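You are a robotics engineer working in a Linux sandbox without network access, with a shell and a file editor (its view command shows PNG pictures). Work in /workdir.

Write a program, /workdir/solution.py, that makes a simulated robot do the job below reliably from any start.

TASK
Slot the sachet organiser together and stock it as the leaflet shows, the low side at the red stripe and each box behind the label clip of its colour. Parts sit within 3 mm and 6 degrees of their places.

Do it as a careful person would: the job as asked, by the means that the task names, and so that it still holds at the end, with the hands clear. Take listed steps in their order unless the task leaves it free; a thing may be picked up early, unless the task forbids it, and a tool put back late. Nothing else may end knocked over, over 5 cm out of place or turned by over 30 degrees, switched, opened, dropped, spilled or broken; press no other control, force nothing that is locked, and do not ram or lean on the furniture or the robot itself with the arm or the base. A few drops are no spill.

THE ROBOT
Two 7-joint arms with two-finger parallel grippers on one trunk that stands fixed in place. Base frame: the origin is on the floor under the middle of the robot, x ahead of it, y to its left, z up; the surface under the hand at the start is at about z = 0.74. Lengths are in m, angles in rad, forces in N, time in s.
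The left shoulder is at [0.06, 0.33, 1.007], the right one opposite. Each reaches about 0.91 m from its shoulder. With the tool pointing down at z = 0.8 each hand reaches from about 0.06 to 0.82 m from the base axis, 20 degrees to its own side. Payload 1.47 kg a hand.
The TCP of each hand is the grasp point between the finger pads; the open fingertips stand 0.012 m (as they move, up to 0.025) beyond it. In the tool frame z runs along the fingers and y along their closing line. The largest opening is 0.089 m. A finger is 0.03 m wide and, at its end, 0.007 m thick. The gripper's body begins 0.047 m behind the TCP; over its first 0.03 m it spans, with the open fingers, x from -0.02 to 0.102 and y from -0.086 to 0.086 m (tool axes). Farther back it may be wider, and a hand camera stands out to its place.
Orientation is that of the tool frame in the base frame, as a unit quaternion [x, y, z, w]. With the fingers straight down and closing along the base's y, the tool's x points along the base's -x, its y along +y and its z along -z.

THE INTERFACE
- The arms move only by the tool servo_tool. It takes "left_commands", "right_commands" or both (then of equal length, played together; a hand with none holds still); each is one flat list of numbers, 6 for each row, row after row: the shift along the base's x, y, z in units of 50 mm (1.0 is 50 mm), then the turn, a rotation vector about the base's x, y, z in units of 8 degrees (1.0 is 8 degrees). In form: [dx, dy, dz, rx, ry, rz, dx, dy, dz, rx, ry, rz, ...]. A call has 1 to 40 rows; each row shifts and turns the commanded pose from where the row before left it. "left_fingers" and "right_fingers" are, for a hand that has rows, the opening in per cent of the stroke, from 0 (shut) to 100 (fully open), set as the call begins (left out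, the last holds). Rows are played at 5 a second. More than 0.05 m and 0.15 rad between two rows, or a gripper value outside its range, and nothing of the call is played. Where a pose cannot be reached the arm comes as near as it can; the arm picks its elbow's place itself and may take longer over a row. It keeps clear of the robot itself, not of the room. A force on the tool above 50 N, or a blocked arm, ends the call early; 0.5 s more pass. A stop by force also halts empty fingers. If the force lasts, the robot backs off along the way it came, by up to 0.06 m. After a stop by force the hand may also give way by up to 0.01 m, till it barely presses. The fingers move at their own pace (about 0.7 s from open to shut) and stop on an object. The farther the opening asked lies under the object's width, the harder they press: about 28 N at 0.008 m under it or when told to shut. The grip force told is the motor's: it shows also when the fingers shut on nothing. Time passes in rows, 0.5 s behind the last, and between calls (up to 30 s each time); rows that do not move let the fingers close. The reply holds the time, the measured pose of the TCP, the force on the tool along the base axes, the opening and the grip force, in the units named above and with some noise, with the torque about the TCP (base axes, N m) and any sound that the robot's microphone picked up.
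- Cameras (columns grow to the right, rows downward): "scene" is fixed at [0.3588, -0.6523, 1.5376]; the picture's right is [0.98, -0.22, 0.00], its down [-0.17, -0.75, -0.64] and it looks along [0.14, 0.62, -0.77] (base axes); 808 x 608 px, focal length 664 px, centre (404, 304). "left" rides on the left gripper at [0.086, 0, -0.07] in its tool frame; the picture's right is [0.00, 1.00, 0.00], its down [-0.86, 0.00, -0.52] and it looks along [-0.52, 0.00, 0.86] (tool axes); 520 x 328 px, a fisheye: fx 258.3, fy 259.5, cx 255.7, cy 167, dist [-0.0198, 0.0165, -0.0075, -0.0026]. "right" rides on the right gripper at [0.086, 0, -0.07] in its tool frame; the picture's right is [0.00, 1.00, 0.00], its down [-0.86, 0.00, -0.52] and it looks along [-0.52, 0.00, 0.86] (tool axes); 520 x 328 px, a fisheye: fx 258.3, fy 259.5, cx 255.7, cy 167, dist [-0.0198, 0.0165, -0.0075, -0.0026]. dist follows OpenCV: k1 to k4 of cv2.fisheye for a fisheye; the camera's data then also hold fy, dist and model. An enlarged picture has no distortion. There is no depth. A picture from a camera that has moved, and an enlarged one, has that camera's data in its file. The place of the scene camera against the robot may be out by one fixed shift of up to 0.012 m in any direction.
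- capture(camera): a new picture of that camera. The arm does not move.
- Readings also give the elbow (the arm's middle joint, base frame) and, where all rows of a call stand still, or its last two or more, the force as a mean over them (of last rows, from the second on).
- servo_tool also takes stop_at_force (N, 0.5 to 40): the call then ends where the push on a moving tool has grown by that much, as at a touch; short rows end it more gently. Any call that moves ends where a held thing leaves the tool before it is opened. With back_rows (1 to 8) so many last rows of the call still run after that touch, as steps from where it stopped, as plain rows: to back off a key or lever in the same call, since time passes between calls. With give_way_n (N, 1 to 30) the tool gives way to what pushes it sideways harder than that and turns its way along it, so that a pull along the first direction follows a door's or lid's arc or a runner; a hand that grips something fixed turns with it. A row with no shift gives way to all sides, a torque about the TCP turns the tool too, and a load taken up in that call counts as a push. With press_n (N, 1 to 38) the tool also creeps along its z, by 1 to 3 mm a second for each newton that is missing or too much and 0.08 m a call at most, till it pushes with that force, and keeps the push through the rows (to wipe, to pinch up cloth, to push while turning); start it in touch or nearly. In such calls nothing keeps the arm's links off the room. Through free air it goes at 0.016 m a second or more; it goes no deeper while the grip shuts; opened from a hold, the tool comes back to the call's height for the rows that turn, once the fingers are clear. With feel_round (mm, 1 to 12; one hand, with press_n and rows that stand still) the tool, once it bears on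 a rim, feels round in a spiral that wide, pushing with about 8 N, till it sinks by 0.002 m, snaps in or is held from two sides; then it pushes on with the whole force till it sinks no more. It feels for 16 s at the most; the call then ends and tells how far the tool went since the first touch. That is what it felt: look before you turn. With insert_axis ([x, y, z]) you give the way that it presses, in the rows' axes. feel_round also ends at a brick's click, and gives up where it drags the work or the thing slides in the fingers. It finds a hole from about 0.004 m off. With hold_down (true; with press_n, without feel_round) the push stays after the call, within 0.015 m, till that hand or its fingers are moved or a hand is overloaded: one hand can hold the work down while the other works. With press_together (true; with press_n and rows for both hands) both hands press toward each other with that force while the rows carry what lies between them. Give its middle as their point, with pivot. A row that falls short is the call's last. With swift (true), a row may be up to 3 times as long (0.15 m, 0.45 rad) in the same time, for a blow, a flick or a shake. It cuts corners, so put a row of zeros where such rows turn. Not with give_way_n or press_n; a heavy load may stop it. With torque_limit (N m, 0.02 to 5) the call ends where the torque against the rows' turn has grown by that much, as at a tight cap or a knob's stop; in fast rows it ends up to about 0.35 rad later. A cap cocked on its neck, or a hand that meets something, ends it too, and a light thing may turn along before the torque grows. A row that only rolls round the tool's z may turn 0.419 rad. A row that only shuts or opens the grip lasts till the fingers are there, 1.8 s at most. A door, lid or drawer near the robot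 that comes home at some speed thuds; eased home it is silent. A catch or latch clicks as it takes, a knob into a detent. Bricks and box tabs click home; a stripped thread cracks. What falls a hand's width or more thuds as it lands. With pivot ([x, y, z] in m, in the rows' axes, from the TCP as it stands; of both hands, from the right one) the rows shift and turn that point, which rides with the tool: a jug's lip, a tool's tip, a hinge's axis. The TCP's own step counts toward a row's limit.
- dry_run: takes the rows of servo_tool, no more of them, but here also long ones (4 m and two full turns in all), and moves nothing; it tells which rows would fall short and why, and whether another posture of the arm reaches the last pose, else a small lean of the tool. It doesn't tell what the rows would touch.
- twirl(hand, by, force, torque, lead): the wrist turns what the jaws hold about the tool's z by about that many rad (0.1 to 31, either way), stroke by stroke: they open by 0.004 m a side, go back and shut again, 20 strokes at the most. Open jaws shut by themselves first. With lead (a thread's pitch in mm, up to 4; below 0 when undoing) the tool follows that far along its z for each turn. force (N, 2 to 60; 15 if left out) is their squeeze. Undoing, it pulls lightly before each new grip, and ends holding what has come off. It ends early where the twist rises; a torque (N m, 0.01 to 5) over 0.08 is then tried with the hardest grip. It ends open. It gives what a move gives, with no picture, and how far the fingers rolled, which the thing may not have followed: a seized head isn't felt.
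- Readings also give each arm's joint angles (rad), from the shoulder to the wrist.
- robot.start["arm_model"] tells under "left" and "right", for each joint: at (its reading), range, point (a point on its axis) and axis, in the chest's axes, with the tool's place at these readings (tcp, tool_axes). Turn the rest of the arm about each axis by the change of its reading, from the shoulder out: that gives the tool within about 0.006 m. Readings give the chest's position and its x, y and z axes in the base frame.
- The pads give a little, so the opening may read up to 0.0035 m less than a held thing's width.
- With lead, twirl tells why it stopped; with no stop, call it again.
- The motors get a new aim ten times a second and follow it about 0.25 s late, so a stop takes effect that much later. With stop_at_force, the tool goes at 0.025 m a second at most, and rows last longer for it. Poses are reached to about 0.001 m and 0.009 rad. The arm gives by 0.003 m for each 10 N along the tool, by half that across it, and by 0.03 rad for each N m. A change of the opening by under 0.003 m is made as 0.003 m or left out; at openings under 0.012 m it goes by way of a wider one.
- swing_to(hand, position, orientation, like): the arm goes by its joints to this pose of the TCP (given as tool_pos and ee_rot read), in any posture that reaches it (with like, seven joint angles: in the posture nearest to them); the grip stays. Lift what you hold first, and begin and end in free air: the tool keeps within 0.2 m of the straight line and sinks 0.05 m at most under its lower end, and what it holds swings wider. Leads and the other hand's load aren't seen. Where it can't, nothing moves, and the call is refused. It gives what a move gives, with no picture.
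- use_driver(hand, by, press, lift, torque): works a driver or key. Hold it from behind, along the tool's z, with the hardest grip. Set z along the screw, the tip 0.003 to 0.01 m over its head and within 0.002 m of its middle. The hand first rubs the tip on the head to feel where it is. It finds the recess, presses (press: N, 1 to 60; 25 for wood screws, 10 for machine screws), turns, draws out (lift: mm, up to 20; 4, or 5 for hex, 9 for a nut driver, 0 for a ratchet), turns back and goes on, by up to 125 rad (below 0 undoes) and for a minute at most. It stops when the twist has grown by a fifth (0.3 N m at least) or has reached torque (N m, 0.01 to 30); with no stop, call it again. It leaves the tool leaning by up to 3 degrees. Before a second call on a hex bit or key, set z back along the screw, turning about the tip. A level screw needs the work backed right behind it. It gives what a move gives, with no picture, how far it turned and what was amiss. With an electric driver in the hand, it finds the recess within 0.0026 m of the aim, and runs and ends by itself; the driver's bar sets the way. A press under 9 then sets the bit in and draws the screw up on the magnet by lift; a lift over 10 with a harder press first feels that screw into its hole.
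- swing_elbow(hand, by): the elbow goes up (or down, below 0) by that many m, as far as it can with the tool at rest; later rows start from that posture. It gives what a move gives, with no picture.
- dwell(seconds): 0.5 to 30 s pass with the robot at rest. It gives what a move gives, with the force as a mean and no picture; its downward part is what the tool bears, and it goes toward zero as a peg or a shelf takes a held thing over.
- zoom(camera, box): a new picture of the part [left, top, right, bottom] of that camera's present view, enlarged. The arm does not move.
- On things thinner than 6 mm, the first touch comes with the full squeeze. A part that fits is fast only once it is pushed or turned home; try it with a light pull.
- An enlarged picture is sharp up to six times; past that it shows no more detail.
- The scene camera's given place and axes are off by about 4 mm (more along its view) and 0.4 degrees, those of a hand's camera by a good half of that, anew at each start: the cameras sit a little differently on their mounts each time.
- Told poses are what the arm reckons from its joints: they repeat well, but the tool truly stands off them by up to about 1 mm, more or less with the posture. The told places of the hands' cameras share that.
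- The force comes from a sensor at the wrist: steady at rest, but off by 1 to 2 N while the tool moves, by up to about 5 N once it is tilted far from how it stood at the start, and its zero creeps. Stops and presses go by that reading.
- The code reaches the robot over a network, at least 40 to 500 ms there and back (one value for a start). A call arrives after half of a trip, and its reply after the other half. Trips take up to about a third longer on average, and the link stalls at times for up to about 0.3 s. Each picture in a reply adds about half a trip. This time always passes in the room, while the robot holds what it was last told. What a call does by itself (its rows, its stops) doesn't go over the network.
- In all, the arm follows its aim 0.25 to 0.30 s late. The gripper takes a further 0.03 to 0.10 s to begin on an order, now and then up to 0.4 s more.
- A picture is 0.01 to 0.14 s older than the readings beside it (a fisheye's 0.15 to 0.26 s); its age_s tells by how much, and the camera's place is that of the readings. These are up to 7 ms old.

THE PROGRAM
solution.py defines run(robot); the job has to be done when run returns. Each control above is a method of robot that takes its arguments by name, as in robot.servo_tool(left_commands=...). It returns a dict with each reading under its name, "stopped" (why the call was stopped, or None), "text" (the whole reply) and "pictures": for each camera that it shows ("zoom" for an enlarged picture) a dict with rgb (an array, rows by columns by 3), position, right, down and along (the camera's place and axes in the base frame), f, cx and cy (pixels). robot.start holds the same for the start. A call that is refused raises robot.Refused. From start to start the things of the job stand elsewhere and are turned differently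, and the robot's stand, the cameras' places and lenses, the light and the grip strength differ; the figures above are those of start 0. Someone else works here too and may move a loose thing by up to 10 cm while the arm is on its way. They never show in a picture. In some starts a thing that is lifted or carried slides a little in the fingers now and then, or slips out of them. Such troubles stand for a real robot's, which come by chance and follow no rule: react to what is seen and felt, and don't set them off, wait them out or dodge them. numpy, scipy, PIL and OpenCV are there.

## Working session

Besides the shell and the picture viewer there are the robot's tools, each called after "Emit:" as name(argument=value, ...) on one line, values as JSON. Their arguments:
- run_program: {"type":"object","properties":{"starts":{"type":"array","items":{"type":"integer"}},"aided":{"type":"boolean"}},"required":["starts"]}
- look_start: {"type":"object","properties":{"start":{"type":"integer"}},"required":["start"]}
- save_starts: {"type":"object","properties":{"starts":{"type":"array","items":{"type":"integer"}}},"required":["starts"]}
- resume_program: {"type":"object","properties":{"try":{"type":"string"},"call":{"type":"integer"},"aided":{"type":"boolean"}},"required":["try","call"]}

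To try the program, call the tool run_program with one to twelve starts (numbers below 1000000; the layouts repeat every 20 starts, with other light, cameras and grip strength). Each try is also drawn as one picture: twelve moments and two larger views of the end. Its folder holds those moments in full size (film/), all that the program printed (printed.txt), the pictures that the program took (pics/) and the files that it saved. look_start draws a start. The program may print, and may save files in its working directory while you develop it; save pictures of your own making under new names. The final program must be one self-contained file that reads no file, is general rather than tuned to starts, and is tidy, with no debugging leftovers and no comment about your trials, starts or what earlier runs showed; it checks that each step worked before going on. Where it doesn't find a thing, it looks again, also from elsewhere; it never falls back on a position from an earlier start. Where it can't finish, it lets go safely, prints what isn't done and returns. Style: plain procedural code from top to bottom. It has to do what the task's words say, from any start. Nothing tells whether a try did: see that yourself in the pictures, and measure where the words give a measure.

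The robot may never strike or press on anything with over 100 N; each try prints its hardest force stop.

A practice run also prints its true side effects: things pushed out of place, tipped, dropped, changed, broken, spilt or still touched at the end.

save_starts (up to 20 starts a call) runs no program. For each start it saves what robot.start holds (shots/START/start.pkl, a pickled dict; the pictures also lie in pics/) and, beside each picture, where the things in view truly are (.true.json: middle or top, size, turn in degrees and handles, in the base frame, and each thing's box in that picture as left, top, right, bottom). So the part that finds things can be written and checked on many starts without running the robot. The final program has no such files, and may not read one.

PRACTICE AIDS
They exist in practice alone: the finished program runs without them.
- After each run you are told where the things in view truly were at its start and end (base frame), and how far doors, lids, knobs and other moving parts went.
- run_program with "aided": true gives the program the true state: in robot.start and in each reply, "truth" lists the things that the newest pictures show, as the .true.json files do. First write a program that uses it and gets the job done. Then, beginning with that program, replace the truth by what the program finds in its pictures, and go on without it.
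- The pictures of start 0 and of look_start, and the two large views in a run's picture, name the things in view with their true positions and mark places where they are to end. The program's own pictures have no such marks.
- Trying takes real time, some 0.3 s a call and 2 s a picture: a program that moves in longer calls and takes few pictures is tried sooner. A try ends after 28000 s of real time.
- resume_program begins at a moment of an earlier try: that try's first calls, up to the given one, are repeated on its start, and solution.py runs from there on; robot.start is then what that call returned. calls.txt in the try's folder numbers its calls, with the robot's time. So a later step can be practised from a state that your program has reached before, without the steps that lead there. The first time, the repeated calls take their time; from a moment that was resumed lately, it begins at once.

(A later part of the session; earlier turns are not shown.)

```bash
cd /workdir; cat dev/p3*.py
```

```text
# ---------------------------------------------------------------- choosing grips

# Grips from above: the top's height, the widths at turns of the jaws, places along the part
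# and depths of the fingertips under the top, the best first.
TOP_GRIPS = {
    "wall": (wall_top(0), {0: 5}, (0, -25, 25, -40, 40), (34, 26, 18)),
    "low rail": (RAIL_HEIGHTS[0], {0: 5}, (0, -12, 12, -65, 65), (28, 20)),
    "medium rail": (RAIL_HEIGHTS[1], {0: 5}, (0, -12, 12, -65, 65), (28, 20)),
    "tall rail": (RAIL_HEIGHTS[2], {0: 5}, (0, -12, 12, -65, 65), (32, 24)),
    "header": (75, {0: 5}, (0, -20, 20, -50, 50), (32, 22)),
    "clip": (22, {0: 12, 90: 34}, (0, -8, 8), (18, 14, 10)),
    "short box": (75, {0: 40, 90: 56}, (0, -8, 8), (24, 18, 12, 8)),
    "tall box": (112, {0: 40, 90: 56}, (0, -8, 8), (28, 22, 16, 12, 8)),
}

# For a fallen plate: places along it for a grip on its edges, and places (x, z) for a grip on its faces.
RAIL_RIM = [(-100, 25), (-70, 18), (0, 18), (70, 18), (100, 25)]
FALLEN_GRIPS = {
    "wall": ((0, -14, -28, -42), [(-52, 35), (-20, 18), (20, 18), (52, 28), (52, 70)]),
    "low rail": (range(-90, 91, 18), RAIL_RIM),
    "medium rail": (range(-90, 91, 18), RAIL_RIM),
    "tall rail": ((-12, 0, 12), RAIL_RIM + [(-100, 65), (100, 65)]),
    "header": ((-52, -15, 0, 15, 52), [(-52, 52), (52, 52)]),
}

# How far over its seat a part first meets the organiser.
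ENTRY = {"wall": 8 * MM, "low rail": 50 * MM, "medium rail": 68 * MM, "tall rail": 86 * MM, "header": 30 * MM,
         "clip": 18 * MM, "short box": 72 * MM, "tall box": 90 * MM}
PLAY, LEAST_PLAY = 8 * MM, 2 * MM


def top_grips(kind):
    top, widths, places, depths = TOP_GRIPS[kind]
    for (yaw, width), x, depth, lean in product(widths.items(), places, depths, range(-40, 41, 10)):
        z = (wall_top(x) if kind == "wall" else top) - depth
        tip = turn(z=yaw * DEG) @ shift(x * MM, 0, z * MM) @ pointing_down(0, lean * DEG)
        yield tip, width, abs(x) / 15 + 2 * (depths[0] / depth - 1)


def fallen_grips(kind):
    """Grips on the edges of a plate that lies flat, and from all sides on the faces of one that leans."""
    (across, rim), points = FALLEN_GRIPS[kind], MODELS[kind].points / MM
    for x, side in product(across, (-1, 1)):
        z = points[np.abs(points[:, 0] - x) < 15, 2]
        tip = shift(x * MM, -1.8 * side * MM, (z.min() + z.max()) / 2 * MM) @ turn(x=side * np.pi / 2)
        yield tip, np.ptp(z), 4 + abs(x) / 30 + max(np.ptp(z) - 73, 0) / 4
    for (x, z), lean in product(rim, range(0, 360, 30)):
        yield shift(x * MM, 0, z * MM) @ pointing_down(0, lean * DEG), 5, 6 + abs(x) / 20


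def corner_grips(kind):
    """Grips from all round a block; with the slanting ones it can be tipped from one face to the next."""
    (height, widths), slants = TOP_GRIPS[kind][:2], np.array([0, 30, 45, 60, 90]) * DEG
    for (yaw, width), side, end, slant in product(widths.items(), (-1, 1), (-1, 1), slants):
        sides = np.array([widths[90 - yaw], height])
        x, z = np.maximum(16 * np.array([np.cos(slant), np.sin(slant)]) + 1, sides - 24) - sides / 2
        lean = -side * (slant if end > 0 else np.pi - slant)
        place = shift(side * x * MM, 0, (height / 2 + end * z) * MM)
        yield turn(z=yaw * DEG) @ place @ pointing_down(0, lean), width, 5


@cache
def grips_for(kind):
    """Ways to hold a kind of part: the tool's pose in the part's frame, the width and a cost."""
    grips = []
    for tip, width, cost in [*top_grips(kind), *(fallen_grips if kind in PLATES else corner_grips)(kind)]:
        lowest_corner = tip[2, 3] - 16 * MM * abs(tip[2, 0])
        if kind in BOXES and tip[2, 2] < 0 and lowest_corner > (BOXES[kind][0] + 2) * MM:
            width -= 5  # The fingers meet only the sachets.
        for flip in (0, np.pi):
            pose = tip @ turn(z=flip) @ shift(z=-fingertip(width * MM))
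            grip = SimpleNamespace(pose=pose, width=width * MM, opening=min(width * MM + 2 * PLAY, STROKE), cost=cost)
            if gap(points_of(pose, grip.opening), MODELS[kind].pieces) > MM:
                grips.append(grip)
    return grips


def points_of(tool, opening):
    return apply(tool, gripper_model(round(opening / MM)).points)


def gaps(points, solids):
    """About how near each point comes to any of some convex solids."""
    return np.min([np.ones(len(points))] + [(faces[:, :3] @ points.T + faces[:, 3:]).max(0) for faces in solids], 0)


def gap(points, solids):
    return gaps(points, solids).min(initial=1)


def crowding(room):
    return np.inf if room < 0.5 * MM else 4 * max(1 - room / (7 * MM), 0) ** 2


def efforts(hand, tools):
    """The cost of holding the tool in each of the poses, endless where it can't or its camera hangs too low."""
    load, lean = strain(hand, tools), np.arccos(np.clip(-tools[..., 2, 2], -1, 1))
    return np.where((load < 1) & (tools[..., 2, 0] > -0.6), 2 * load ** 2 + (lean / (35 * DEG)) ** 2, np.inf)


def obstacles(job, part, pose):
    """The other things round a pose, as solids that reach down to the table."""
    solids = [planes @ inverse(thing.pose) for thing in all_but(job, [part]) for planes in thing.model.hulls
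              if distance(thing.pose, pose) < 0.35]
    return [planes[planes[:, 2] > -0.5] for planes in solids]


def room_for(tool, opening, solids):
    points = points_of(tool, opening)
    return min(points[:, 2].min() + MM - TABLE, gap(points[points[:, 2] < TABLE + 0.16], solids))


def grip_poses(kind):
    return np.array([grip.pose for grip in grips_for(kind)])


def costs_at(job, part, pose, lift=0.03, taking=True):
    """For each hand and grip, the cost of taking the part from a pose or of lowering it there by the lift."""
    grips, solids, tools = grips_for(part.kind), obstacles(job, part, pose), pose @ grip_poses(part.kind)
    costs = np.array([np.maximum(efforts(hand, tools), efforts(hand, shift(z=lift) @ tools)) for hand in HANDS])
    costs[:, (np.abs(tools[:, 2, 1]) > (0.95 if taking else 0.1)) | (tools[:, 2, 2] > -0.2)] = np.inf
    for i in np.flatnonzero(costs.min(0) < np.inf):
        crowded = crowding(room_for(tools[i], grips[i].opening, solids)) if taking else np.inf
        if crowded > 4:
            crowded = 6 * taking + crowding(room_for(tools[i], grips[i].width + 2 * LEAST_PLAY, solids))
        costs[:, i] += grips[i].cost / 2 + crowded
    for miss in part.misses:
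        alike = np.sum(tools[:, :3, :3] * miss[:3, :3], (1, 2)) - 2
        costs += 5 * np.maximum(alike, 0) * (distance(miss, pose) < 0.15)
    return costs


def cheapest(costs):
    return np.unravel_index(np.argmin(costs), np.shape(costs))


def new_plan(part, cost, hand, grip, goal, way):
    return SimpleNamespace(part=part, cost=cost, hand=HANDS[hand], grip=grips_for(part.kind)[grip], goal=goal,
                           way=way, choice=(hand, grip))


def directly(job, part, takes, goals, puts):
    """One hand takes the part to one of the goals."""
    costs = takes + puts + np.array([[0.2 * (hand != job.hand)] for hand in HANDS])
    goal, hand, grip = cheapest(costs)
    return new_plan(part, costs.min(), hand, grip, goals[goal], "directly")


def free_places(job, part):
    """The three roomiest places on the table among the things, each at eight headings."""
    middles = np.array([thing.pose[:2, 3] for thing in job.things.values() if thing.carrier not in HANDS])
    points = GRID[::4, ::4].reshape(-1, 2)
    points = points[np.all((points > middles.min(0)) & (points < np.minimum(middles.max(0), (0.62, 1))), 1)]
    points = points[np.abs(points[:, 1]) < 0.45]
    others = np.concatenate([apply(thing.pose, thing.model.points) for thing in all_but(job, [part])])
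    room = np.minimum(cKDTree(others[:, :2]).query(points)[0], 0.09) - 0.05 * np.abs(points[:, 1])
    for _ in range(3):
        best = points[room.argmax()]
        room[np.linalg.norm(points - best, axis=1) < 0.15] = -1
        yield from (shift(*best, TABLE) @ turn(z=yaw * DEG) for yaw in range(0, 360, 45))


def table_costs(job, part, pose):
    """The costs of the grips on a part that rests on the table, with the room that it has there itself."""
    room = gap(apply(pose, part.model.points), obstacles(job, part, pose))
    return costs_at(job, part, pose) + crowding(room - 5 * MM)


def by_table(job, part, takes, puts):
    """A hand sets the part down where it can be taken better, and no less upright than it was."""
    poses, tippings, plans = grip_poses(part.kind), [], []
    for rest in rests(part.kind):
        slopes = (rest @ poses)[:, 2]
        handy = (slopes[:, 0] > -0.6) & (np.abs(slopes[:, 1]) < 0.1) & (slopes[:, 2] < -0.2)
        tippings.append(np.where(handy, 1 - rest[2, 2], 2))
    for place, rest in product(free_places(job, part), rests(part.kind)):
        if rest[2, 2] > part.pose[2, 2] - 0.7:
            there = table_costs(job, part, place @ rest)
            onward = there + (puts if rest[2, 2] > 0.9 else 30 + 30 * np.min(tippings, 0))
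            cost = (takes + there).min() + min(onward.min(), 150)
            plans.append(new_plan(part, cost, *cheapest(takes + there), place @ rest, "by table"))
    return min(plans, key=lambda plan: plan.cost)


def by_hand(job, part, takes, goals, puts):
    """One hand takes the part and passes it to the other one, which takes it to one of the goals."""
    tips = [turn()] + [turn(*angle * DEG * axis) for angle in (-90, -45, 45, 90) for axis in np.eye(3)[:2]]
    meetings = np.array([shift(x, 0, skyline(job) + 0.16) @ turn(z=yaw * DEG) @ tip @ shift(*-middle_of(part.kind))
                         for x, yaw, tip in product((0.36, 0.46), range(0, 360, 30), tips)])
    tools = meetings[:, None] @ grip_poses(part.kind)
    wrists = tools[..., 1, 3] - 0.2 * tools[..., 1, 2]
    there = [efforts(hand, tools) + np.where(wrists * SIDES[hand] > 0.02, 0, np.inf) for hand in HANDS]
    options = []
    for giver, a in np.argwhere(takes < np.inf):
        costs = takes[giver, a] + there[giver][:, [a]] + there[1 - giver] + puts[:, 1 - giver].min(0)
        options += [(cost, giver, a, b, costs[:, b].argmin()) for b, cost in enumerate(costs.min(0)) if cost < np.inf]
    for cost, giver, a, b, meeting in sorted(options):
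        if side_by_side(part.kind, a, b):
            plan = new_plan(part, cost, giver, a, meetings[meeting], "by hand")
            plan.then = new_plan(part, cost, 1 - giver, b, goals[puts[:, 1 - giver, b].argmin()], "directly")
            return plan
    return new_plan(part, np.inf, 0, 0, None, "by hand")


@cache
def side_by_side(kind, a, b):
    """Whether two hands have room for each other with these two grips on a part."""
    first, second = (grips_for(kind)[i] for i in (a, b))
    if distance(first.pose @ shift(z=-0.2), second.pose @ shift(z=-0.2)) < 0.2:
        return False
    solids = gripper_model(round(first.opening / MM)).hulls @ inverse(first.pose)
    return gap(points_of(second.pose, second.opening), solids) > 0.015


def choose(job, part, board, goals):
    """The best plan for bringing the part to one of the goals on a board; its cost is endless if there is none."""
    takes = costs_at(job, part, part.pose)
    puts = np.array([costs_at(job, part, goal, ENTRY[part.kind] + 5 * MM, False) for goal in goals])
    plan = directly(job, part, takes, goals, puts)
    if plan.cost > 12 and takes.min() < np.inf and puts.min() < np.inf:
        relay = by_hand(job, part, takes, goals, puts) if part.kind in PLATES else by_table(job, part, takes, puts)
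        relay.cost += 8
        plan = min(plan, relay, key=lambda option: option.cost)
    plan.board = job.things[board]
    return plan


def plan_for(job, name):
    """The best plan for filling a seat; of the walls, any will do, but one that is out of its rack goes first."""
    walls = [wall for wall in strays_of(job) + load_of(job, None) if wall.kind == "wall"] or load_of(job, "wall rack")
    parts = [job.things[name]] if name in job.things else walls
    return min((choose(job, part, "base", goals_for(job, name)) for part in parts), key=lambda plan: plan.cost)


def plan_away(job, part):
    """The best plan for getting a part out of the way: a plate into its rack, anything else onto the table."""
    for rack, places in RACKS.items():
        for home in [job.things[rack].pose @ place for name, _, place in places if name == part.name]:
            return choose(job, part, rack, [home, home @ turn(z=np.pi)])
    return by_table(job, part, costs_at(job, part, part.pose), 0)


def next_plans(job, step):
    """Plans for the next move, the most wanted first: to fill the hardest seat, or else to make room for that."""
    plans = sorted((plan_for(job, name) for name in open_seats(job, step)), key=lambda plan: -plan.cost)
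    strays = strays_of(job)
    yield from (plan for plan in plans if not strays or any(plan.part is stray for stray in strays))
    stuck = (strays or [plans[0].part])[0]
    blockers = [part for part in load_of(job, None) if part.kind not in BOARDS and part is not stuck
                and distance(part.pose, stuck.pose) < 0.15]
    last = max((i for i, names in enumerate(STEPS) if len(open_seats(job, names)) < len(names)), default=-1)
    if last > (-1 if strays else STEPS.index(step)):
        blockers = [part for name in STEPS[last] if (part := seated(job, name))]
    for part in strays + sorted(blockers, key=lambda part: distance(part.pose, stuck.pose)):
        yield plan_away(job, part)
```

```bash
cd /workdir; cat dev/p5*.py
```

```text
# ---------------------------------------------------------------- looking

# How surely a search has to find a thing to end at once, and to be believed at all.
PLAIN, FAINT = 0.43, 0.25


def require(condition, trouble):
    if not condition:
        raise RuntimeError(trouble)


def survey(job, x=0.44):
    """Views of the whole table from high up."""
    views = []
    for hand in HANDS:
        for y, lean in ((0.44, 42), (0.44, 24), (0.13, 24), (0.13, 42)):
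            go_to(job, hand, shift(x, SIDES[hand] * y, 1.12) @ pointing_down(0, lean * DEG))
            views.append(take_view(job, hand, WIDE))
    return views


def nearer_hand(pose):
    return "left" if pose[1, 3] > 0 else "right"


def circle(job, hand, place, away, slant=0):
    """Views of a place from three sides, with the tool that far away and slanting by some degrees."""
    way, views = place[:3, 3] - SHOULDERS[hand], []
    for yaw in np.arctan2(way[1], way[0]) + np.array([-110, 0, 110]) * DEG:
        tool = shift(*place[:3, 3]) @ pointing_down(yaw, -slant * DEG) @ shift(0.35 * away - 0.055, 0, -away)
        go_to(job, hand, eased(hand, tool, place))
        if opening_of(job, hand) < 0.9 * STROKE:
            set_fingers(job, hand, STROKE)
        views.append(take_view(job, hand))
    return views


def watch_round(job, views, part):
    """Notes where the loose parts round a part have gone, if the views plainly show that they were moved."""
    for other in load_of(job, None):
        if other.kind not in BOARDS and other is not part and distance(other.pose, part.pose) < 0.24:
            merit, pose = standing_pose(job, views, other)
            if merit > SURE + 0.2 and 0.02 < distance(pose, other.pose) < 0.13:
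                other.pose = pose


def look_closely(job, thing, fallen, slant):
    """Looks round a thing's place, where it may stand or else have fallen; tells how surely it was found."""
    hand = nearer_hand(thing.pose)
    views = circle(job, hand, thing.pose, 0.28, slant)
    if not fallen and locate(job, views, thing):
        return 1
    if thing.kind in BOARDS:
        return 0
    for name in BOARDS:
        if distance(job.things[name].pose, thing.pose) < 0.22:
            locate(job, views, job.things[name])
    merit, thing.pose = fallen_pose(job, views, thing, 0.06)
    if merit > FAINT - 0.05:
        views += circle(job, hand, middle_pose(thing), 0.18, -10 if over_base(job, thing) else 25)
        merit, thing.pose = fallen_pose(job, views, thing, 0.02)
        watch_round(job, views, thing)
    return merit


def search(job, thing, fallen=False):
    """Looks closely round a thing's last place, and then at whatever resembles it from three rows of viewpoints."""
    thing.carrier, last, finds = None, thing.pose, [(0, thing.pose)]
    for row, slant in ((None, 10), (None, -12), (0.44, 10), (0.52, 10), (0.36, 0)):
        relocate(job, thing, last)
        if row:
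            views = survey(job, row)
            anyhow = thing.kind in PLATES or (fallen and row != 0.52)
            merit, pose = fallen_pose(job, views, thing, 0.15) if anyhow else standing_pose(job, views, thing)
            relocate(job, thing, pose)
        if thing.pose[0, 3] < 1:
            finds.append((look_closely(job, thing, fallen, slant), thing.pose))
            if finds[-1][0] > PLAIN:
                break
    merit, pose = surest(finds)
    require(merit > FAINT, f"the {thing.name} isn't to be found")
    relocate(job, thing, pose)
    if thing.kind not in BOARDS:
        take_stock(job, thing)


def take_stock(job, part):
    """Counts a part as seated if it is near enough to a seat of its own; the limit widens a little with each try.

    Nothing centres a box in its cell, so it has to be nearer still as long as it is easy to put right.
    """
    part.carrier, limit = None, (2.5 + part.tries / 2) * MM
    if part.kind in BOXES and part.tries < 2 and costs_at(job, part, part.pose).min() < 12:
        limit = 2.3 * MM
    for name in open_seats(job, STEPS[0] if part.kind == "wall" else [part.name]):
        part.pose = next((goal for goal in goals_for(job, name) if near(part.pose, goal, limit, 5)), part.pose)
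    if over_base(job, part):
        part.carrier = "base"


def get_bearings(job):
    """Finds the base, learns from it how the cameras sit, and then finds all the other things."""
    base, views = job.things["base"], survey(job)
    for hand in HANDS:
        job.casts[hand] = colour_cast([view for view in views if view.hand == hand])
    if not locate(job, views, base):
        search(job, base)
    for hand in HANDS[::-1]:
        for _ in range(3):
            close = circle(job, hand, base.pose, 0.185)
            locate(job, close[1:2], base)
            if calibrate(job, hand, close, base) > SURE:
                break
            job.mounts[hand] = np.eye(4)
            search(job, base)
    loose = [thing for thing in all_but(job, [base]) if not thing.carrier]
    for thing in [thing for thing in loose if not locate(job, views, thing)]:
        search(job, thing)


# ---------------------------------------------------------------- picking and putting

MOST_SLIDE = 15 * MM


def support_of(job, thing):
    return job.things.get(thing.carrier, thing)


def holds(job, plan):
    return plan.grip.width * 0.7 < opening_of(job, plan.hand) < plan.grip.width * 1.1 + 1.5 * MM


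def held_pose(job, plan):
    return tool_pose(job, plan.hand) @ inverse(plan.grip.pose)


def close_on(job, plan, path, opening):
    """Goes along the path with open fingers and shuts them; tells whether they hold the part."""
    if follow(job, plan.hand, path, force=5):
        set_fingers(job, plan.hand, 0)
        if holds(job, plan):
            plan.part.carrier = job.hand = plan.hand
            return True
        set_fingers(job, plan.hand, opening)
    return False


def pick(job, plan):
    """Takes a last look at the part and grips it; tells whether the hand now holds it."""
    part, hand, grip, expected = plan.part, plan.hand, plan.grip, plan.part.pose
    go_to(job, hand, expected @ grip.pose @ shift(z=-0.09))
    views = [take_view(job, hand)]
    if not locate(job, views, support_of(job, part)):
        search(job, support_of(job, part))
        if not near(expected, part.pose, 3 * MM, 5):
            return False
        go_to(job, hand, part.pose @ grip.pose @ shift(z=-0.09))
    watch_round(job, views, part)
    tool, solids = part.pose @ grip.pose, obstacles(job, part, part.pose)
    opening = max(np.linspace(grip.opening, grip.width + 2 * LEAST_PLAY, 5),
                  key=lambda opening: min(room_for(tool, opening, solids), (opening - grip.width) / 4, 2 * MM))
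    if not near(expected, part.pose, 8 * MM, 12) or room_for(tool, opening, solids) < -2 * MM:
        return False
    ready = tool @ shift(z=-0.05)
    move(job, hand, eased(hand, at_height(ready, job.aims[hand][2, 3])), opening)
    if close_on(job, plan, [ready, tool], opening):
        return True
    part.misses.append(tool)
    move(job, hand, ready)
    search(job, part, fallen=True)
    return False


def hand_over(job, plan):
    """Holds the part out for the other hand; tells whether that has taken it."""
    part, giver, taker, grip = plan.part, plan.hand, plan.then.hand, plan.then.grip
    carry(job, giver, part, plan.grip.pose, plan.goal @ plan.grip.pose)
    if not (holds(job, plan) and move(job, giver, plan.goal @ plan.grip.pose)):
        return False
    part.pose, ready = plan.goal, plan.goal @ grip.pose @ shift(z=-0.08)
    swing(job, taker, eased(taker, shift(0, 0.15 * SIDES[taker], 0.04) @ ready))
    follow(job, taker, [shift(z=0.04) @ ready, ready], grip.opening)
    fingers = SimpleNamespace(pose=job.aims[giver], model=gripper_model(round(opening_of(job, giver) / MM)))
    spread = np.array([8 * MM, 4 * MM, 10 * MM, DEG, 3 * DEG, DEG])
    change, support = fit(job, [take_view(job, taker)], [part], [fingers], spread)
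    tool = (change if support > SURE else shift()) @ plan.goal @ grip.pose
    taken = holds(job, plan) and close_on(job, plan.then, [tool @ shift(z=-0.05), tool], grip.opening)
    if taken:
        set_fingers(job, giver, plan.grip.opening)
    leaver = giver if taken else taker
    back = job.aims[leaver] @ shift(z=-0.08)
    follow(job, leaver, [back, eased(leaver, shift(0, 0.15 * SIDES[leaver], 0.04) @ back)])
    park(job, leaver)
    return taken


def sight(job, plan, board):
    plan.part.pose = held_pose(job, plan)
    return locate(job, [take_view(job, plan.hand)], board)


def line_up(job, plan, board, seat):
    """Carries the held part to just over a seat, as seen from high up and then from close by."""
    part, hand, grip = plan.part, plan.hand, plan.grip.pose
    for _ in range(4):
        expected = board.pose
        carry(job, hand, part, grip, expected @ seat @ grip)
        if not holds(job, plan):
            return False
        if not sight(job, plan, board):
            move(job, hand, eased(hand, shift(z=0.15) @ job.aims[hand]))
            sight(job, plan, board)
        elif near(expected, board.pose, 10 * MM, 5):
            hover = eased(hand, shift(z=ENTRY[part.kind] + 0.02) @ board.pose @ seat @ grip)
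            above = eased(hand, at_height(hover, job.aims[hand][2, 3]))
            if follow(job, hand, [above, hover], force=8) and sight(job, plan, board):
                return holds(job, plan)
    return False


def height_over(job, plan, goal):
    return held_pose(job, plan)[2, 3] - goal[2, 3]


def lower(job, plan, goal, entry):
    """Lowers the held part from the height of entry on until it bears on something."""
    hand, tool = plan.hand, goal @ plan.grip.pose
    path = [eased(hand, shift(z=entry + 0.015) @ tool), shift(z=entry + 5 * MM) @ tool, shift(z=2 * MM) @ tool]
    follow(job, hand, path, force=7)
    if holds(job, plan):
        press(job, hand, height_over(job, plan, goal), press_n=6)


def insert(job, plan, goal):
    """Lowers the held part into its seat, feeling round if it stops too high; tells whether it is in.

    A part that has slid down in the fingers stops high too, but is then held from two sides.
    """
    kind = plan.part.kind
    shallow, slide = ENTRY[kind] < 0.02, MOST_SLIDE / (2 if kind == "clip" else 1)
    lower(job, plan, goal, ENTRY[kind])
    if height_over(job, plan, goal) < (2.5 * MM if shallow else slide):
        return True
    if kind in BOXES or not holds(job, plan):
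        return False
    press(job, plan.hand, press_n=8, feel_round=5)
    held_in = "two sides" in str(job.reply["stopped"])
    press(job, plan.hand, height_over(job, plan, goal), press_n=6)
    return height_over(job, plan, goal) < (2.5 * MM if shallow and not held_in else slide)


def let_go(job, plan, carrier, pose):
    set_fingers(job, plan.hand, max(opening_of(job, plan.hand) + 5 * MM, 16 * MM))
    plan.part.carrier, plan.part.pose, plan.part.checked = carrier, pose, False
    rise(job, plan.hand)


def put(job, plan, board, seat):
    """Sets the held part into a seat on a board; tells whether it went in."""
    for attempt in range(2):
        there = not attempt and near(held_pose(job, plan), board.pose @ seat, 8 * MM, 10)
        if (there or line_up(job, plan, board, seat)) and insert(job, plan, board.pose @ seat) and holds(job, plan):
            let_go(job, plan, board.name, board.pose @ seat)
            return True
        if not holds(job, plan):
            return False
    plan.part.misses.append(board.pose @ seat @ plan.grip.pose)
    return False


def set_down(job, plan, pose):
    """Stands the held part on the table, unless something is in the way."""
    carry(job, plan.hand, plan.part, plan.grip.pose, pose @ plan.grip.pose)
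    plan.part.pose = pose
    watch_round(job, [take_view(job, plan.hand)], plan.part)
    if holds(job, plan) and gap(apply(pose, plan.part.model.points), obstacles(job, plan.part, pose)) > 0:
        move(job, plan.hand, shift(z=0.03) @ pose @ plan.grip.pose, force=7)
        lower(job, plan, pose, 0)
    if holds(job, plan) and height_over(job, plan, pose) < MOST_SLIDE:
        let_go(job, plan, None, pose)
        plan.part.tries = 0


def recover(job, plan):
    """Deals with a part that didn't get where the plan was to leave it: sets it down, or finds where it fell."""
    part = plan.part
    if holds(job, plan):
        poses = [place @ rest for place in free_places(job, part) for rest in rests(part.kind)
                 if rest[2, 2] > held_pose(job, plan)[2, 2] - 0.7]
        set_down(job, plan, min(poses, key=lambda pose: table_costs(job, part, pose)[plan.choice] - 9 * pose[2, 2]))
    if part.carrier:
        part.pose = held_pose(job, plan)
        part.carrier, part.pose = None, shift(*middle_pose(part)[:2, 3], TABLE)
        set_fingers(job, plan.hand, min(plan.grip.opening + 0.01, STROKE))
        for other in load_of(job, "base"):
            other.checked &= other.kind not in ("clip", "header") or distance(other.pose, part.pose) > 0.2
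        search(job, part, fallen=True)
    else:
        search(job, job.things["base"])


def carry_out(job, plan):
    """Tries to follow a plan, and ends with empty hands."""
    plan.part.tries += 1
    board = None if plan.way == "by table" else plan.board
    seat = board and inverse(board.pose) @ (plan.then if plan.way == "by hand" else plan).goal
    if not pick(job, plan):
        return
    try:
        if plan.way == "by hand" and hand_over(job, plan):
            plan = plan.then
        if plan.way == "by table":
            set_down(job, plan, plan.goal)
        elif plan.way == "directly":
            put(job, plan, board, seat)
    finally:
        if plan.part.carrier in HANDS:
            recover(job, plan)


# ---------------------------------------------------------------- the job

MOST_MOVES = 70


def measure(job, views, part):
    """Whether the views show a part about where it was put, and its pose there."""
    if part.kind in BOXES:
        support, pose = fit_seams(job, views, part, all_but(job, [part]))
        return support > SURE, pose
    change, support = fit(job, views, [part], all_but(job, [part]), level(6, 6) + (0, 0, 10 * MM, 0, 0, 0))
    return support > SURE + (0.2 if part.kind == "clip" else 0.1), change @ part.pose


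def inspect(job):
    """Checks from three sides that the newly seated parts sit right; any that doesn't counts as loose again."""
    base = job.things["base"]
    views = circle(job, nearer_hand(base.pose), base.pose @ shift(z=0.07), 0.2)
    if not locate(job, views, base):
        search(job, base)
    for part in load_of(job, "base"):
        if not part.checked:
            shown, pose = measure(job, views, part)
            if shown:
                part.pose = pose
                take_stock(job, part)
            else:
                search(job, part, fallen=True)
            part.checked = True


def assemble(job):
    """Works on the first step of the leaflet that isn't complete, and inspects it once it is."""
    for _ in range(MOST_MOVES):
        step = next((step for step in STEPS if open_seats(job, step)), None)
        if step is None:
            return
        plan = next((plan for plan in next_plans(job, step) if plan.cost < np.inf), None)
        require(plan, "no hand can bring the next part to its place")
        carry_out(job, plan)
        if not open_seats(job, step):
            inspect(job)
    require(not open_seats(job, SEATS), "too many moves have failed")


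def run(robot):
    job = SimpleNamespace(robot=robot, reply=robot.start, things=all_things(), hand="left",
                          aims={}, casts={}, mounts={hand: np.eye(4) for hand in HANDS})
    job.aims = {hand: tool_pose(job, hand) for hand in HANDS}
    try:
        get_bearings(job)
        assemble(job)
        print("The organiser is slotted together and stocked.")
    except (RuntimeError, robot.Refused) as trouble:
        print(f"Stopped, because {trouble}. Not done:", ", ".join(open_seats(job, SEATS)))
    for hand in HANDS:
        park(job, hand)
```

```bash
cd /workdir; cat dev/p4_vision.py
```

```text
# ---------------------------------------------------------------- pictures

AHEAD = (106, 154, 406, 156)
WIDE = (96, 163, 416, 165)


def as_view(hand, picture, tool, opening):
    told = np.eye(4)
    told[:3] = np.column_stack([picture[key] for key in ("right", "down", "along", "position")])
    smooth = cv2.GaussianBlur(picture["rgb"].astype(np.float32), (0, 0), 0.9)
    slopes = [cv2.Sobel(smooth, -1, dx, 1 - dx) / 8 for dx in (1, 0)]
    grain = np.median(np.linalg.norm(slopes[0], axis=2))
    faint = 3 * grain + 0.015 * cv2.blur(smooth.mean(2), (9, 9))
    steep = np.linalg.norm(slopes, axis=(0, 3)) > faint
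    return SimpleNamespace(
        hand=hand, told=told, f=picture["f"], centre=np.array([picture["cx"], picture["cy"]]) - 0.5,
        smooth=smooth, slopes=slopes, faint=faint, striped=cv2.blur(np.float32(steep), (11, 11)) > 0.6, masks={},
        gripper=SimpleNamespace(pose=tool, model=gripper_model(round(opening / MM))), opening=opening)


def take_view(job, hand, box=AHEAD):
    picture = job.robot.zoom(camera=hand, box=list(box))["pictures"]["zoom"]
    return as_view(hand, picture, tool_pose(job, hand), opening_of(job, hand))


def camera_of(job, view):
    return view.told @ job.mounts[view.hand]


def project(job, view, points):
    local = apply(inverse(camera_of(job, view)), points)
    return view.centre + view.f * local[..., :2] / np.maximum(local[..., 2:], 5 * MM)


def sample(image, pixels):
    return cv2.remap(image, pixels.astype(np.float32), None, cv2.INTER_LINEAR)


def in_sight(job, view, points, things):
    """Which points lie inside the picture with neither a thing nor the gripper before them."""
    eye, pixels = camera_of(job, view)[:3, 3], project(job, view, points)
    seen = np.all((pixels > 3) & (pixels < np.array(view.faint.shape[::-1]) - 4), 1)
    for thing in things:
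        local, planes = inverse(thing.pose), thing.model.pieces
        start = apply(local, eye)
        outside = planes[..., :3] @ start + planes[..., 3] + (-MM if thing is view.gripper else 0.1 * MM)
        rate = np.tensordot(apply(local, points[seen]) - start, planes[..., :3], (1, 2)) + 1e-12
        enter = np.where(rate < 0, -outside / rate, -np.inf).max(2)
        leave = np.where(rate > 0, -outside / rate, np.inf).min(2)
        seen[seen] = ~np.any((enter > 0) & (enter < np.minimum(leave, 1)), 1)
    return seen


def silhouette(job, view, things, grow=0):
    mask = np.zeros(view.faint.shape, np.uint8)
    for thing in things:
        for corners in apply(thing.pose, thing.model.corners).reshape(-1, 8, 3):
            if apply(inverse(camera_of(job, view)), corners)[:, 2].min() > 5 * MM:
                cv2.fillConvexPoly(mask, cv2.convexHull(project(job, view, corners).round().astype(np.int32)), 1)
    return cv2.dilate(mask, np.ones((2 * grow + 1,) * 2, np.uint8)) > 0


# ---------------------------------------------------------------- finding things by colour

# Ranges of hue (degrees), with the saturation that belongs to a patch and the one that makes it sure.
COLOURS = {"pink": (-50, 1, 0.1, 0.25), "red": (1, 24, 0.22, 0.42), "brown": (24, 57, 0.17, 0.22),
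           "wood": (47, 68, 0.25, 0.3), "yellow": (64, 100, 0.35, 0.55), "green": (108, 160, 0.12, 0.32),
           "blue": (-145, -95, 0.12, 0.3)}
TABLE_TINT = np.array([0.05, 0.14])
CELL = 2.5 * MM
GRID = np.stack(np.meshgrid(np.arange(0.12, 1.0, CELL), np.arange(-0.85, 0.85, CELL)), -1)


def colour_ratios(view):
    return -np.diff(np.log(view.smooth + 4), axis=2)


def colour_cast(views):
    """The tint of a camera, judged from the table that fills most of these views."""
    return np.median([colour_ratios(view)[view.smooth[..., 0] > np.median(view.smooth[..., 0])][:10 ** 5]
                      for view in views], (0, 1)) - TABLE_TINT


def colour_mask(job, view, colour):
    a, b = np.moveaxis(colour_ratios(view) - job.casts[view.hand], 2, 0)
    if colour == "grey":
        return (np.abs(a) < 0.12) & (b > -0.25) & (b < 0.04)
    low, high, pale, sure = COLOURS[colour]
    hue = np.arctan2(b, a) / DEG
    depth = np.hypot(a, b) * (hue > low) * (hue <= high) * (view.smooth.max(2) > 18)
    labels = cv2.connectedComponents(cv2.morphologyEx(np.uint8(depth > pale), cv2.MORPH_CLOSE, np.ones((5, 5))))[1]
    return np.isin(labels, labels[cv2.erode(np.uint8(depth > sure), np.ones((3, 3))) > 0])


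def evidence(job, view, colour, known, sachets):
    """The pixels that show the colour, and all that could: not hidden, nor on the stripes of any sachets."""
    if colour not in view.masks:
        view.masks[colour] = colour_mask(job, view, colour)
    free = ~silhouette(job, view, [view.gripper, *known], 1)
    return np.dstack([free & view.masks[colour], free & (view.masks[colour] | ~(view.striped & sachets))])


def footprints(job, views, colour, heights, known, sachets=False):
    """For each cell of the table, how much of the colour the views show over it at each of the heights."""
    counts = np.zeros((len(heights), *GRID.shape))
    for view in views:
        layers = np.float32(evidence(job, view, colour, known, sachets))
        for count, height in zip(counts, heights):
            count += sample(layers, project(job, view, np.insert(GRID, 2, TABLE + height, 2)))
    return (counts[..., 0] / np.maximum(counts[..., 1], 1)).astype(np.float32)


def best_places(maps, size, yaws):
    """The poses at which rectangles best cover the colour of their maps, given as (map, middle, sides)."""
    half = int(np.hypot(*size) / 2 / CELL) + 9
    cells = np.stack(np.meshgrid(*[np.arange(-half, half + 1) * CELL] * 2), -1)
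    scores = np.zeros((len(yaws), *GRID.shape[:2]), np.float32)
    for cover, middle, sides in maps:
        solid = cv2.morphologyEx(cover, cv2.MORPH_CLOSE, np.ones((int(min(*sides, 0.04) / CELL) | 1,) * 2))
        for score, yaw in zip(scores, yaws):
            beyond = (np.abs(cells @ turn(z=yaw)[:2, :2] - middle) - np.array(sides) / 2).max(2)
            inner, ring = np.clip(0.5 - beyond / CELL, 0, 1), (beyond > CELL) & (beyond < 6 * CELL)
            score += cv2.filter2D(solid, -1, inner / inner.sum() - ring / ring.sum()) / len(maps)
    best, places = scores.max(0), []
    enough = max(0.6 * best.max(), 0.08)
    while len(places) < 3 and best.max() > enough:
        row, column = np.unravel_index(best.argmax(), best.shape)
        places.append(shift(*GRID[row, column], TABLE) @ turn(z=yaws[scores[:, row, column].argmax()]))
        best[np.linalg.norm(GRID - GRID[row, column], axis=2) < max(size) / 2] = 0
    return places


# ---------------------------------------------------------------- fitting models to edges

def edge_profiles(job, view, members, others, reach):
    """For the members' visible edge points: the picture's edges along each normal, within the reach."""
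    points = np.concatenate([apply(thing.pose, thing.model.points) for thing in members])
    directions = np.concatenate([thing.model.directions @ thing.pose[:3, :3].T for thing in members])
    seen = in_sight(job, view, points, members + others + [view.gripper] * (members[0].kind != "pads"))
    points, directions = points[seen], directions[seen]
    if len(points) < 4:
        return None
    pixels = project(job, view, points)
    rates = np.stack([project(job, view, points + 1e-4 * axis) - pixels for axis in np.eye(3)], 2) / 1e-4
    along = np.einsum("nij,nj->ni", rates, directions)
    tangents = unit(along)
    normals = tangents[:, ::-1] * (1, -1)
    pull = np.einsum("ni,nij->nj", normals, rates)
    scale = np.linalg.norm(pull, axis=1)
    half = int(min(reach * scale.max(), 120)) + 3
    line = pixels[:, None] + normals[:, None] * np.arange(-half, half + 1)[:, None]
    slopes = np.mean([[sample(slope, line + side * tangents[:, None]) for slope in view.slopes]
                      for side in (-1.5, 0, 1.5)], 0)
    across, lengthwise = (np.linalg.norm(np.einsum("inmc,ni->nmc", slopes, way), axis=2)
                          for way in (normals, tangents))
    before, after = np.roll(across, 1, 1), np.roll(across, -1, 1)
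    strength = np.maximum(across - lengthwise, 0) ** 2 * (across > before) * (across >= after)
    strength = strength / (strength + sample(view.faint, line) ** 2 + 1e-6)
    vertex = np.clip((after - before) / np.maximum(4 * across - 2 * before - 2 * after, 1e-6), -0.5, 0.5)
    return SimpleNamespace(view=view, points=points, pull=pull, scale=scale, strength=strength,
                           offsets=np.arange(-half, half + 1) + vertex, weight=np.linalg.norm(along, axis=1) / scale)


def motion(profile, frame):
    """How many pixels each edge point moves along its normal for a nudge in the given frame."""
    lever = np.cross(profile.points - frame[:3, 3], profile.pull)
    return np.hstack([profile.pull @ frame[:3, :3], lever @ frame[:3, :3]])


def best_nudge(profiles, frame, spread, radius):
    """Tries all nudges within the spread, a millimetre or so apart, for the one that lies on most edges."""
    steps = np.repeat([1.2 * MM, min(1.2 * MM / radius, 4 * DEG)], 3)
    trials = np.array(list(product(*[np.arange(-n, n + 1) for n in (spread / steps).astype(int)]))) * steps
    scores = -0.01 * (np.sum((trials / (spread + 1e-9)) ** 2, 1))
    total = sum(profile.weight.sum() for profile in profiles)
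    stride = int(total / 500) + 1
    for profile in profiles:
        width = 2 * int(0.6 * MM * np.median(profile.scale) + 0.5) + 1
        near = cv2.blur(cv2.dilate(profile.strength, np.ones((1, width))), (3, 1))
        near[:, [0, -1]] = 0
        for row, rate, weight in zip(near[::stride], motion(profile, frame)[::stride], profile.weight[::stride]):
            scores += row.take((trials @ rate + len(row) / 2).astype(int), mode="clip") * weight * stride / total
    return trials[scores.argmax()]


def matches(profile, expected, tolerance):
    """The offset of the best edge near the expected one for each point, and a weight for it."""
    pixels = np.maximum(tolerance * profile.scale, 1.0)[:, None]
    merit = profile.strength * np.exp(-0.5 * ((profile.offsets - expected[:, None]) / pixels) ** 2)
    best = np.arange(len(merit)), merit.argmax(1)
    return profile.offsets[best], merit[best] * profile.weight


def settle(profiles, rates, prior, expected=None):
    """Least squares on the nearest edges: the nudge, and the share of edges that bear out its worst shift."""
    expected = expected or [np.zeros(len(rate)) for rate in rates]
    scaled = np.vstack(rates) * prior
    for tolerance in np.array([1, 1, 0.7, 0.7, 0.5, 0.5, 0.4, 0.4]) * MM:
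        offsets, weights = np.hstack([matches(*pair, tolerance) for pair in zip(profiles, expected)])
        step = prior * np.linalg.solve((scaled.T * weights) @ scaled + 4 * np.eye(len(prior)),
                                       scaled.T @ (weights * offsets))
        expected = [rate @ step for rate in rates]
    telling = scaled[:, :3][:, prior[:3] >= prior[:3].max()] ** 2
    whole = np.hstack([profile.weight for profile in profiles])
    return step, np.min((weights @ telling) / (whole @ telling + 1e-9))


def fit(job, views, members, others, spread, frame=None):
    """The move within the spread that lays the members on the views' edges, and how well they lie there."""
    frame = members[0].pose if frame is None else frame
    radius = max(np.linalg.norm(apply(inverse(frame) @ m.pose, m.model.corners), axis=1).max() for m in members)
    change, support = np.eye(4), 0.0
    for reach in (np.linalg.norm(spread[:3]) + radius * spread[3:].max(), 3 * MM, 2 * MM):
        moved = [placed(member, change @ member.pose) for member in members]
        profiles = [p for p in (edge_profiles(job, view, moved, others, reach) for view in views) if p]
        if not profiles:
            return change, 0.0
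        here = change @ frame
        if reach > 3 * MM:
            step = best_nudge(profiles, here, spread, radius)
        else:
            step, support = settle(profiles, [motion(profile, here) for profile in profiles], spread)
        change = here @ nudge(step) @ inverse(frame)
    return change, support


def level(distance, degrees):
    """The spread of a thing that can only slide and turn on its support."""
    return np.array([distance * MM, distance * MM, 0, 0, 0, degrees * DEG])


def fit_seams(job, views, box, others):
    """How well white seams stand out in the views when a standing box is slid onto them, and its pose there."""
    height, rows = BOXES[box.kind][1:]
    seams = np.array(list(product(np.linspace(-25, 25, 26), np.linspace(-16.5, 16.5, rows), [height]))) * MM
    steps = np.array(list(product(range(-10, 11), range(-10, 11), [0], [0], [0], range(-4, 5)))) * level(0.6, 2)
    poses, contrasts = box.pose @ nudges(steps), []
    for view in views:
        seen = seams[in_sight(job, view, apply(box.pose, seams), [view.gripper, *others])]
        if len(seen):
            points = [np.insert(seen + (0, y * MM / (rows - 1), 0), 3, 1, 1) for y in (0, -16.5, 16.5)]
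            on, *off = (sample(view.smooth.min(2), project(job, view, row @ poses[:, :3].swapaxes(1, 2)))
                        for row in points)
            contrasts.append(np.tanh(2 * (on - np.mean(off, 0)) / (on + 10)))
    scores = np.hstack([np.zeros((len(poses), 1)), *contrasts]).mean(1)
    return max(scores.max(), 0) ** 2, poses[scores.argmax()]


def calibrate(job, hand, views, base):
    """Finds how a hand's camera really sits from its views of the base and of its own finger pads."""
    prior = np.array([8 * MM, 8 * MM, 0, 0, 0, 3 * DEG] + [3 * MM] * 3 + [0.05 * DEG] * 3)
    sights = []
    for view in views:
        pads = SimpleNamespace(kind="pads", pose=view.gripper.pose, model=pads_model(view.opening))
        for thing, spread in ((base, [10, 10, 4, 0, 0, 3 * DEG / MM]), (pads, [5, 5, 5, 0, 0, 0])):
            change = fit(job, [view], [thing], [], np.array(spread) * MM)[0]
            sights.append((view, thing, difference(thing.pose, change @ thing.pose)))
    for reach in (14 * MM, 2 * MM):
        profiles, rates, expected = [], [], []
        for view, thing, offset in sights:
            profile = edge_profiles(job, view, [thing], [], reach)
            if profile:
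                own = motion(profile, thing.pose)
                profiles.append(profile)
                rates.append(np.hstack([own * (thing is base), -motion(profile, camera_of(job, view))]))
                expected.append(own @ offset * (reach > 2 * MM))
        step, support = settle(profiles, rates, prior, expected)
        base.pose, job.mounts[hand] = base.pose @ nudge(step[:6]), job.mounts[hand] @ nudge(step[6:])
    return support


# ---------------------------------------------------------------- knowing where things are

NOWHERE = shift(9, 0, TABLE)
SURE = 0.3
BOARDS = ("base", "rail rack", "wall rack")

# In shade pink can pass for red, and red or yellow for brown, but not the other way round.
PLAINEST_FIRST = ("blue", "green", "yellow", "pink", "red", "brown")


def all_things():
    things = [new_thing(name, name, NOWHERE) for name in BOARDS]
    things += [new_thing(name, kind, NOWHERE @ place, rack) for rack in RACKS for name, kind, place in RACKS[rack]]
    for colour in PLAINEST_FIRST:
        things.append(new_thing(f"{colour} box", "tall box" if colour in BACK_ROW else "short box", NOWHERE))
    things += [new_thing(f"{colour} clip", "clip", NOWHERE) for colour in PLAINEST_FIRST]
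    return {thing.name: thing for thing in things}


def colour_of(thing):
    return "grey" if thing.kind == "base" else "wood" if thing.kind in RACKS else thing.name.split()[0]


def colour_share(job, views, thing, others):
    """How much of the thing's outline in the views is filled with its colour; plates have none to go by."""
    if thing.kind in PLATES:
        return 1.0
    hits, pixels = sum(evidence(job, view, colour_of(thing), others, thing.kind in BOXES)
                       [silhouette(job, view, [thing])].sum(0) for view in views)
    return hits / (pixels + 20)


def guesses(job, views, thing, others):
    """The poses on the table at which the views show something of the thing's colour and size."""
    *size, height = np.ptp(thing.model.corners, axis=0)
    if thing.kind == "base":
        grey, red = (footprints(job, views, colour, [height], others)[0] for colour in ("grey", "red"))
        return best_places([(grey, (0, 0), size), (red, (0, -0.075), (0.2, 0.006))], size, np.arange(0, 360, 4) * DEG)
    if thing.kind in RACKS:
        cover = footprints(job, views, "wood", [height], others)[0]
        return [place @ turn(z=yaw) @ shift(y=y * MM) for yaw in np.arange(4) * np.pi / 2 for y in (0, -30, 30)
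                for place in best_places([(cover, (0, 0), size)], size, np.arange(0, 180, 6) * DEG)]
    low, high = footprints(job, views, colour_of(thing), [2 * MM, 0.8 * height], others, thing.kind in BOXES)
    maps = [(low, (0, 0), size), (np.minimum(low, high), (0, 0), size)]
    return [place @ turn(z=yaw * DEG) for yaw in ((0,) if thing.kind == "clip" else (0, 45, 90, 135))
            for place in best_places(maps, size, np.arange(0, 180, 10) * DEG)]


def try_pose(job, views, members, others, pose):
    """Fits a thing with its load from the given pose on: how sure the result is, and its pose."""
    start = pose @ inverse(members[0].pose)
    moved = [placed(member, start @ member.pose) for member in members]
    spread = level(18, 9) if members[0].kind in BOARDS else level(14, 23)
    change, support = fit(job, views, moved, others, spread, shift(*pose[:3, 3]) @ turn(z=heading(pose)))
    for member in moved:
        member.pose = change @ member.pose
    return support * min(colour_share(job, views, moved[0], others + moved[1:]) / 0.7, 1), moved[0].pose


def stands(thing):
    return thing.kind not in PLATES and thing.pose[2, 2] > 0.99 and thing.pose[2, 3] < TABLE + 3 * MM


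def standing_pose(job, views, thing):
    """The pose that fits the views best if the thing has at most been pushed about, and how sure it is."""
    members = [thing, *load_of(job, thing.name)]
    others = all_but(job, members)
    best = try_pose(job, views, members, others, thing.pose)
    if best[0] < SURE + 0.2 and stands(thing):
        tries = [try_pose(job, views, members, others, pose) for pose in guesses(job, views, thing, others)]
        best = surest([best, *(find for find in tries if find[0] > 1.25 * best[0])])
    return best


def surest(finds):
    return max(finds, key=lambda find: find[0])


def relocate(job, thing, pose):
    for part in load_of(job, thing.name):
        part.pose = pose @ inverse(thing.pose) @ part.pose
    thing.pose = pose


def locate(job, views, thing):
    """Looks for a thing where it was, and else anywhere in the views; tells whether it was found."""
    merit, pose = standing_pose(job, views, thing)
    found = merit > (SURE - 0.1 if near(thing.pose, pose, 5 * MM, 5) else SURE)
    if found:
        relocate(job, thing, pose)
    return found
```

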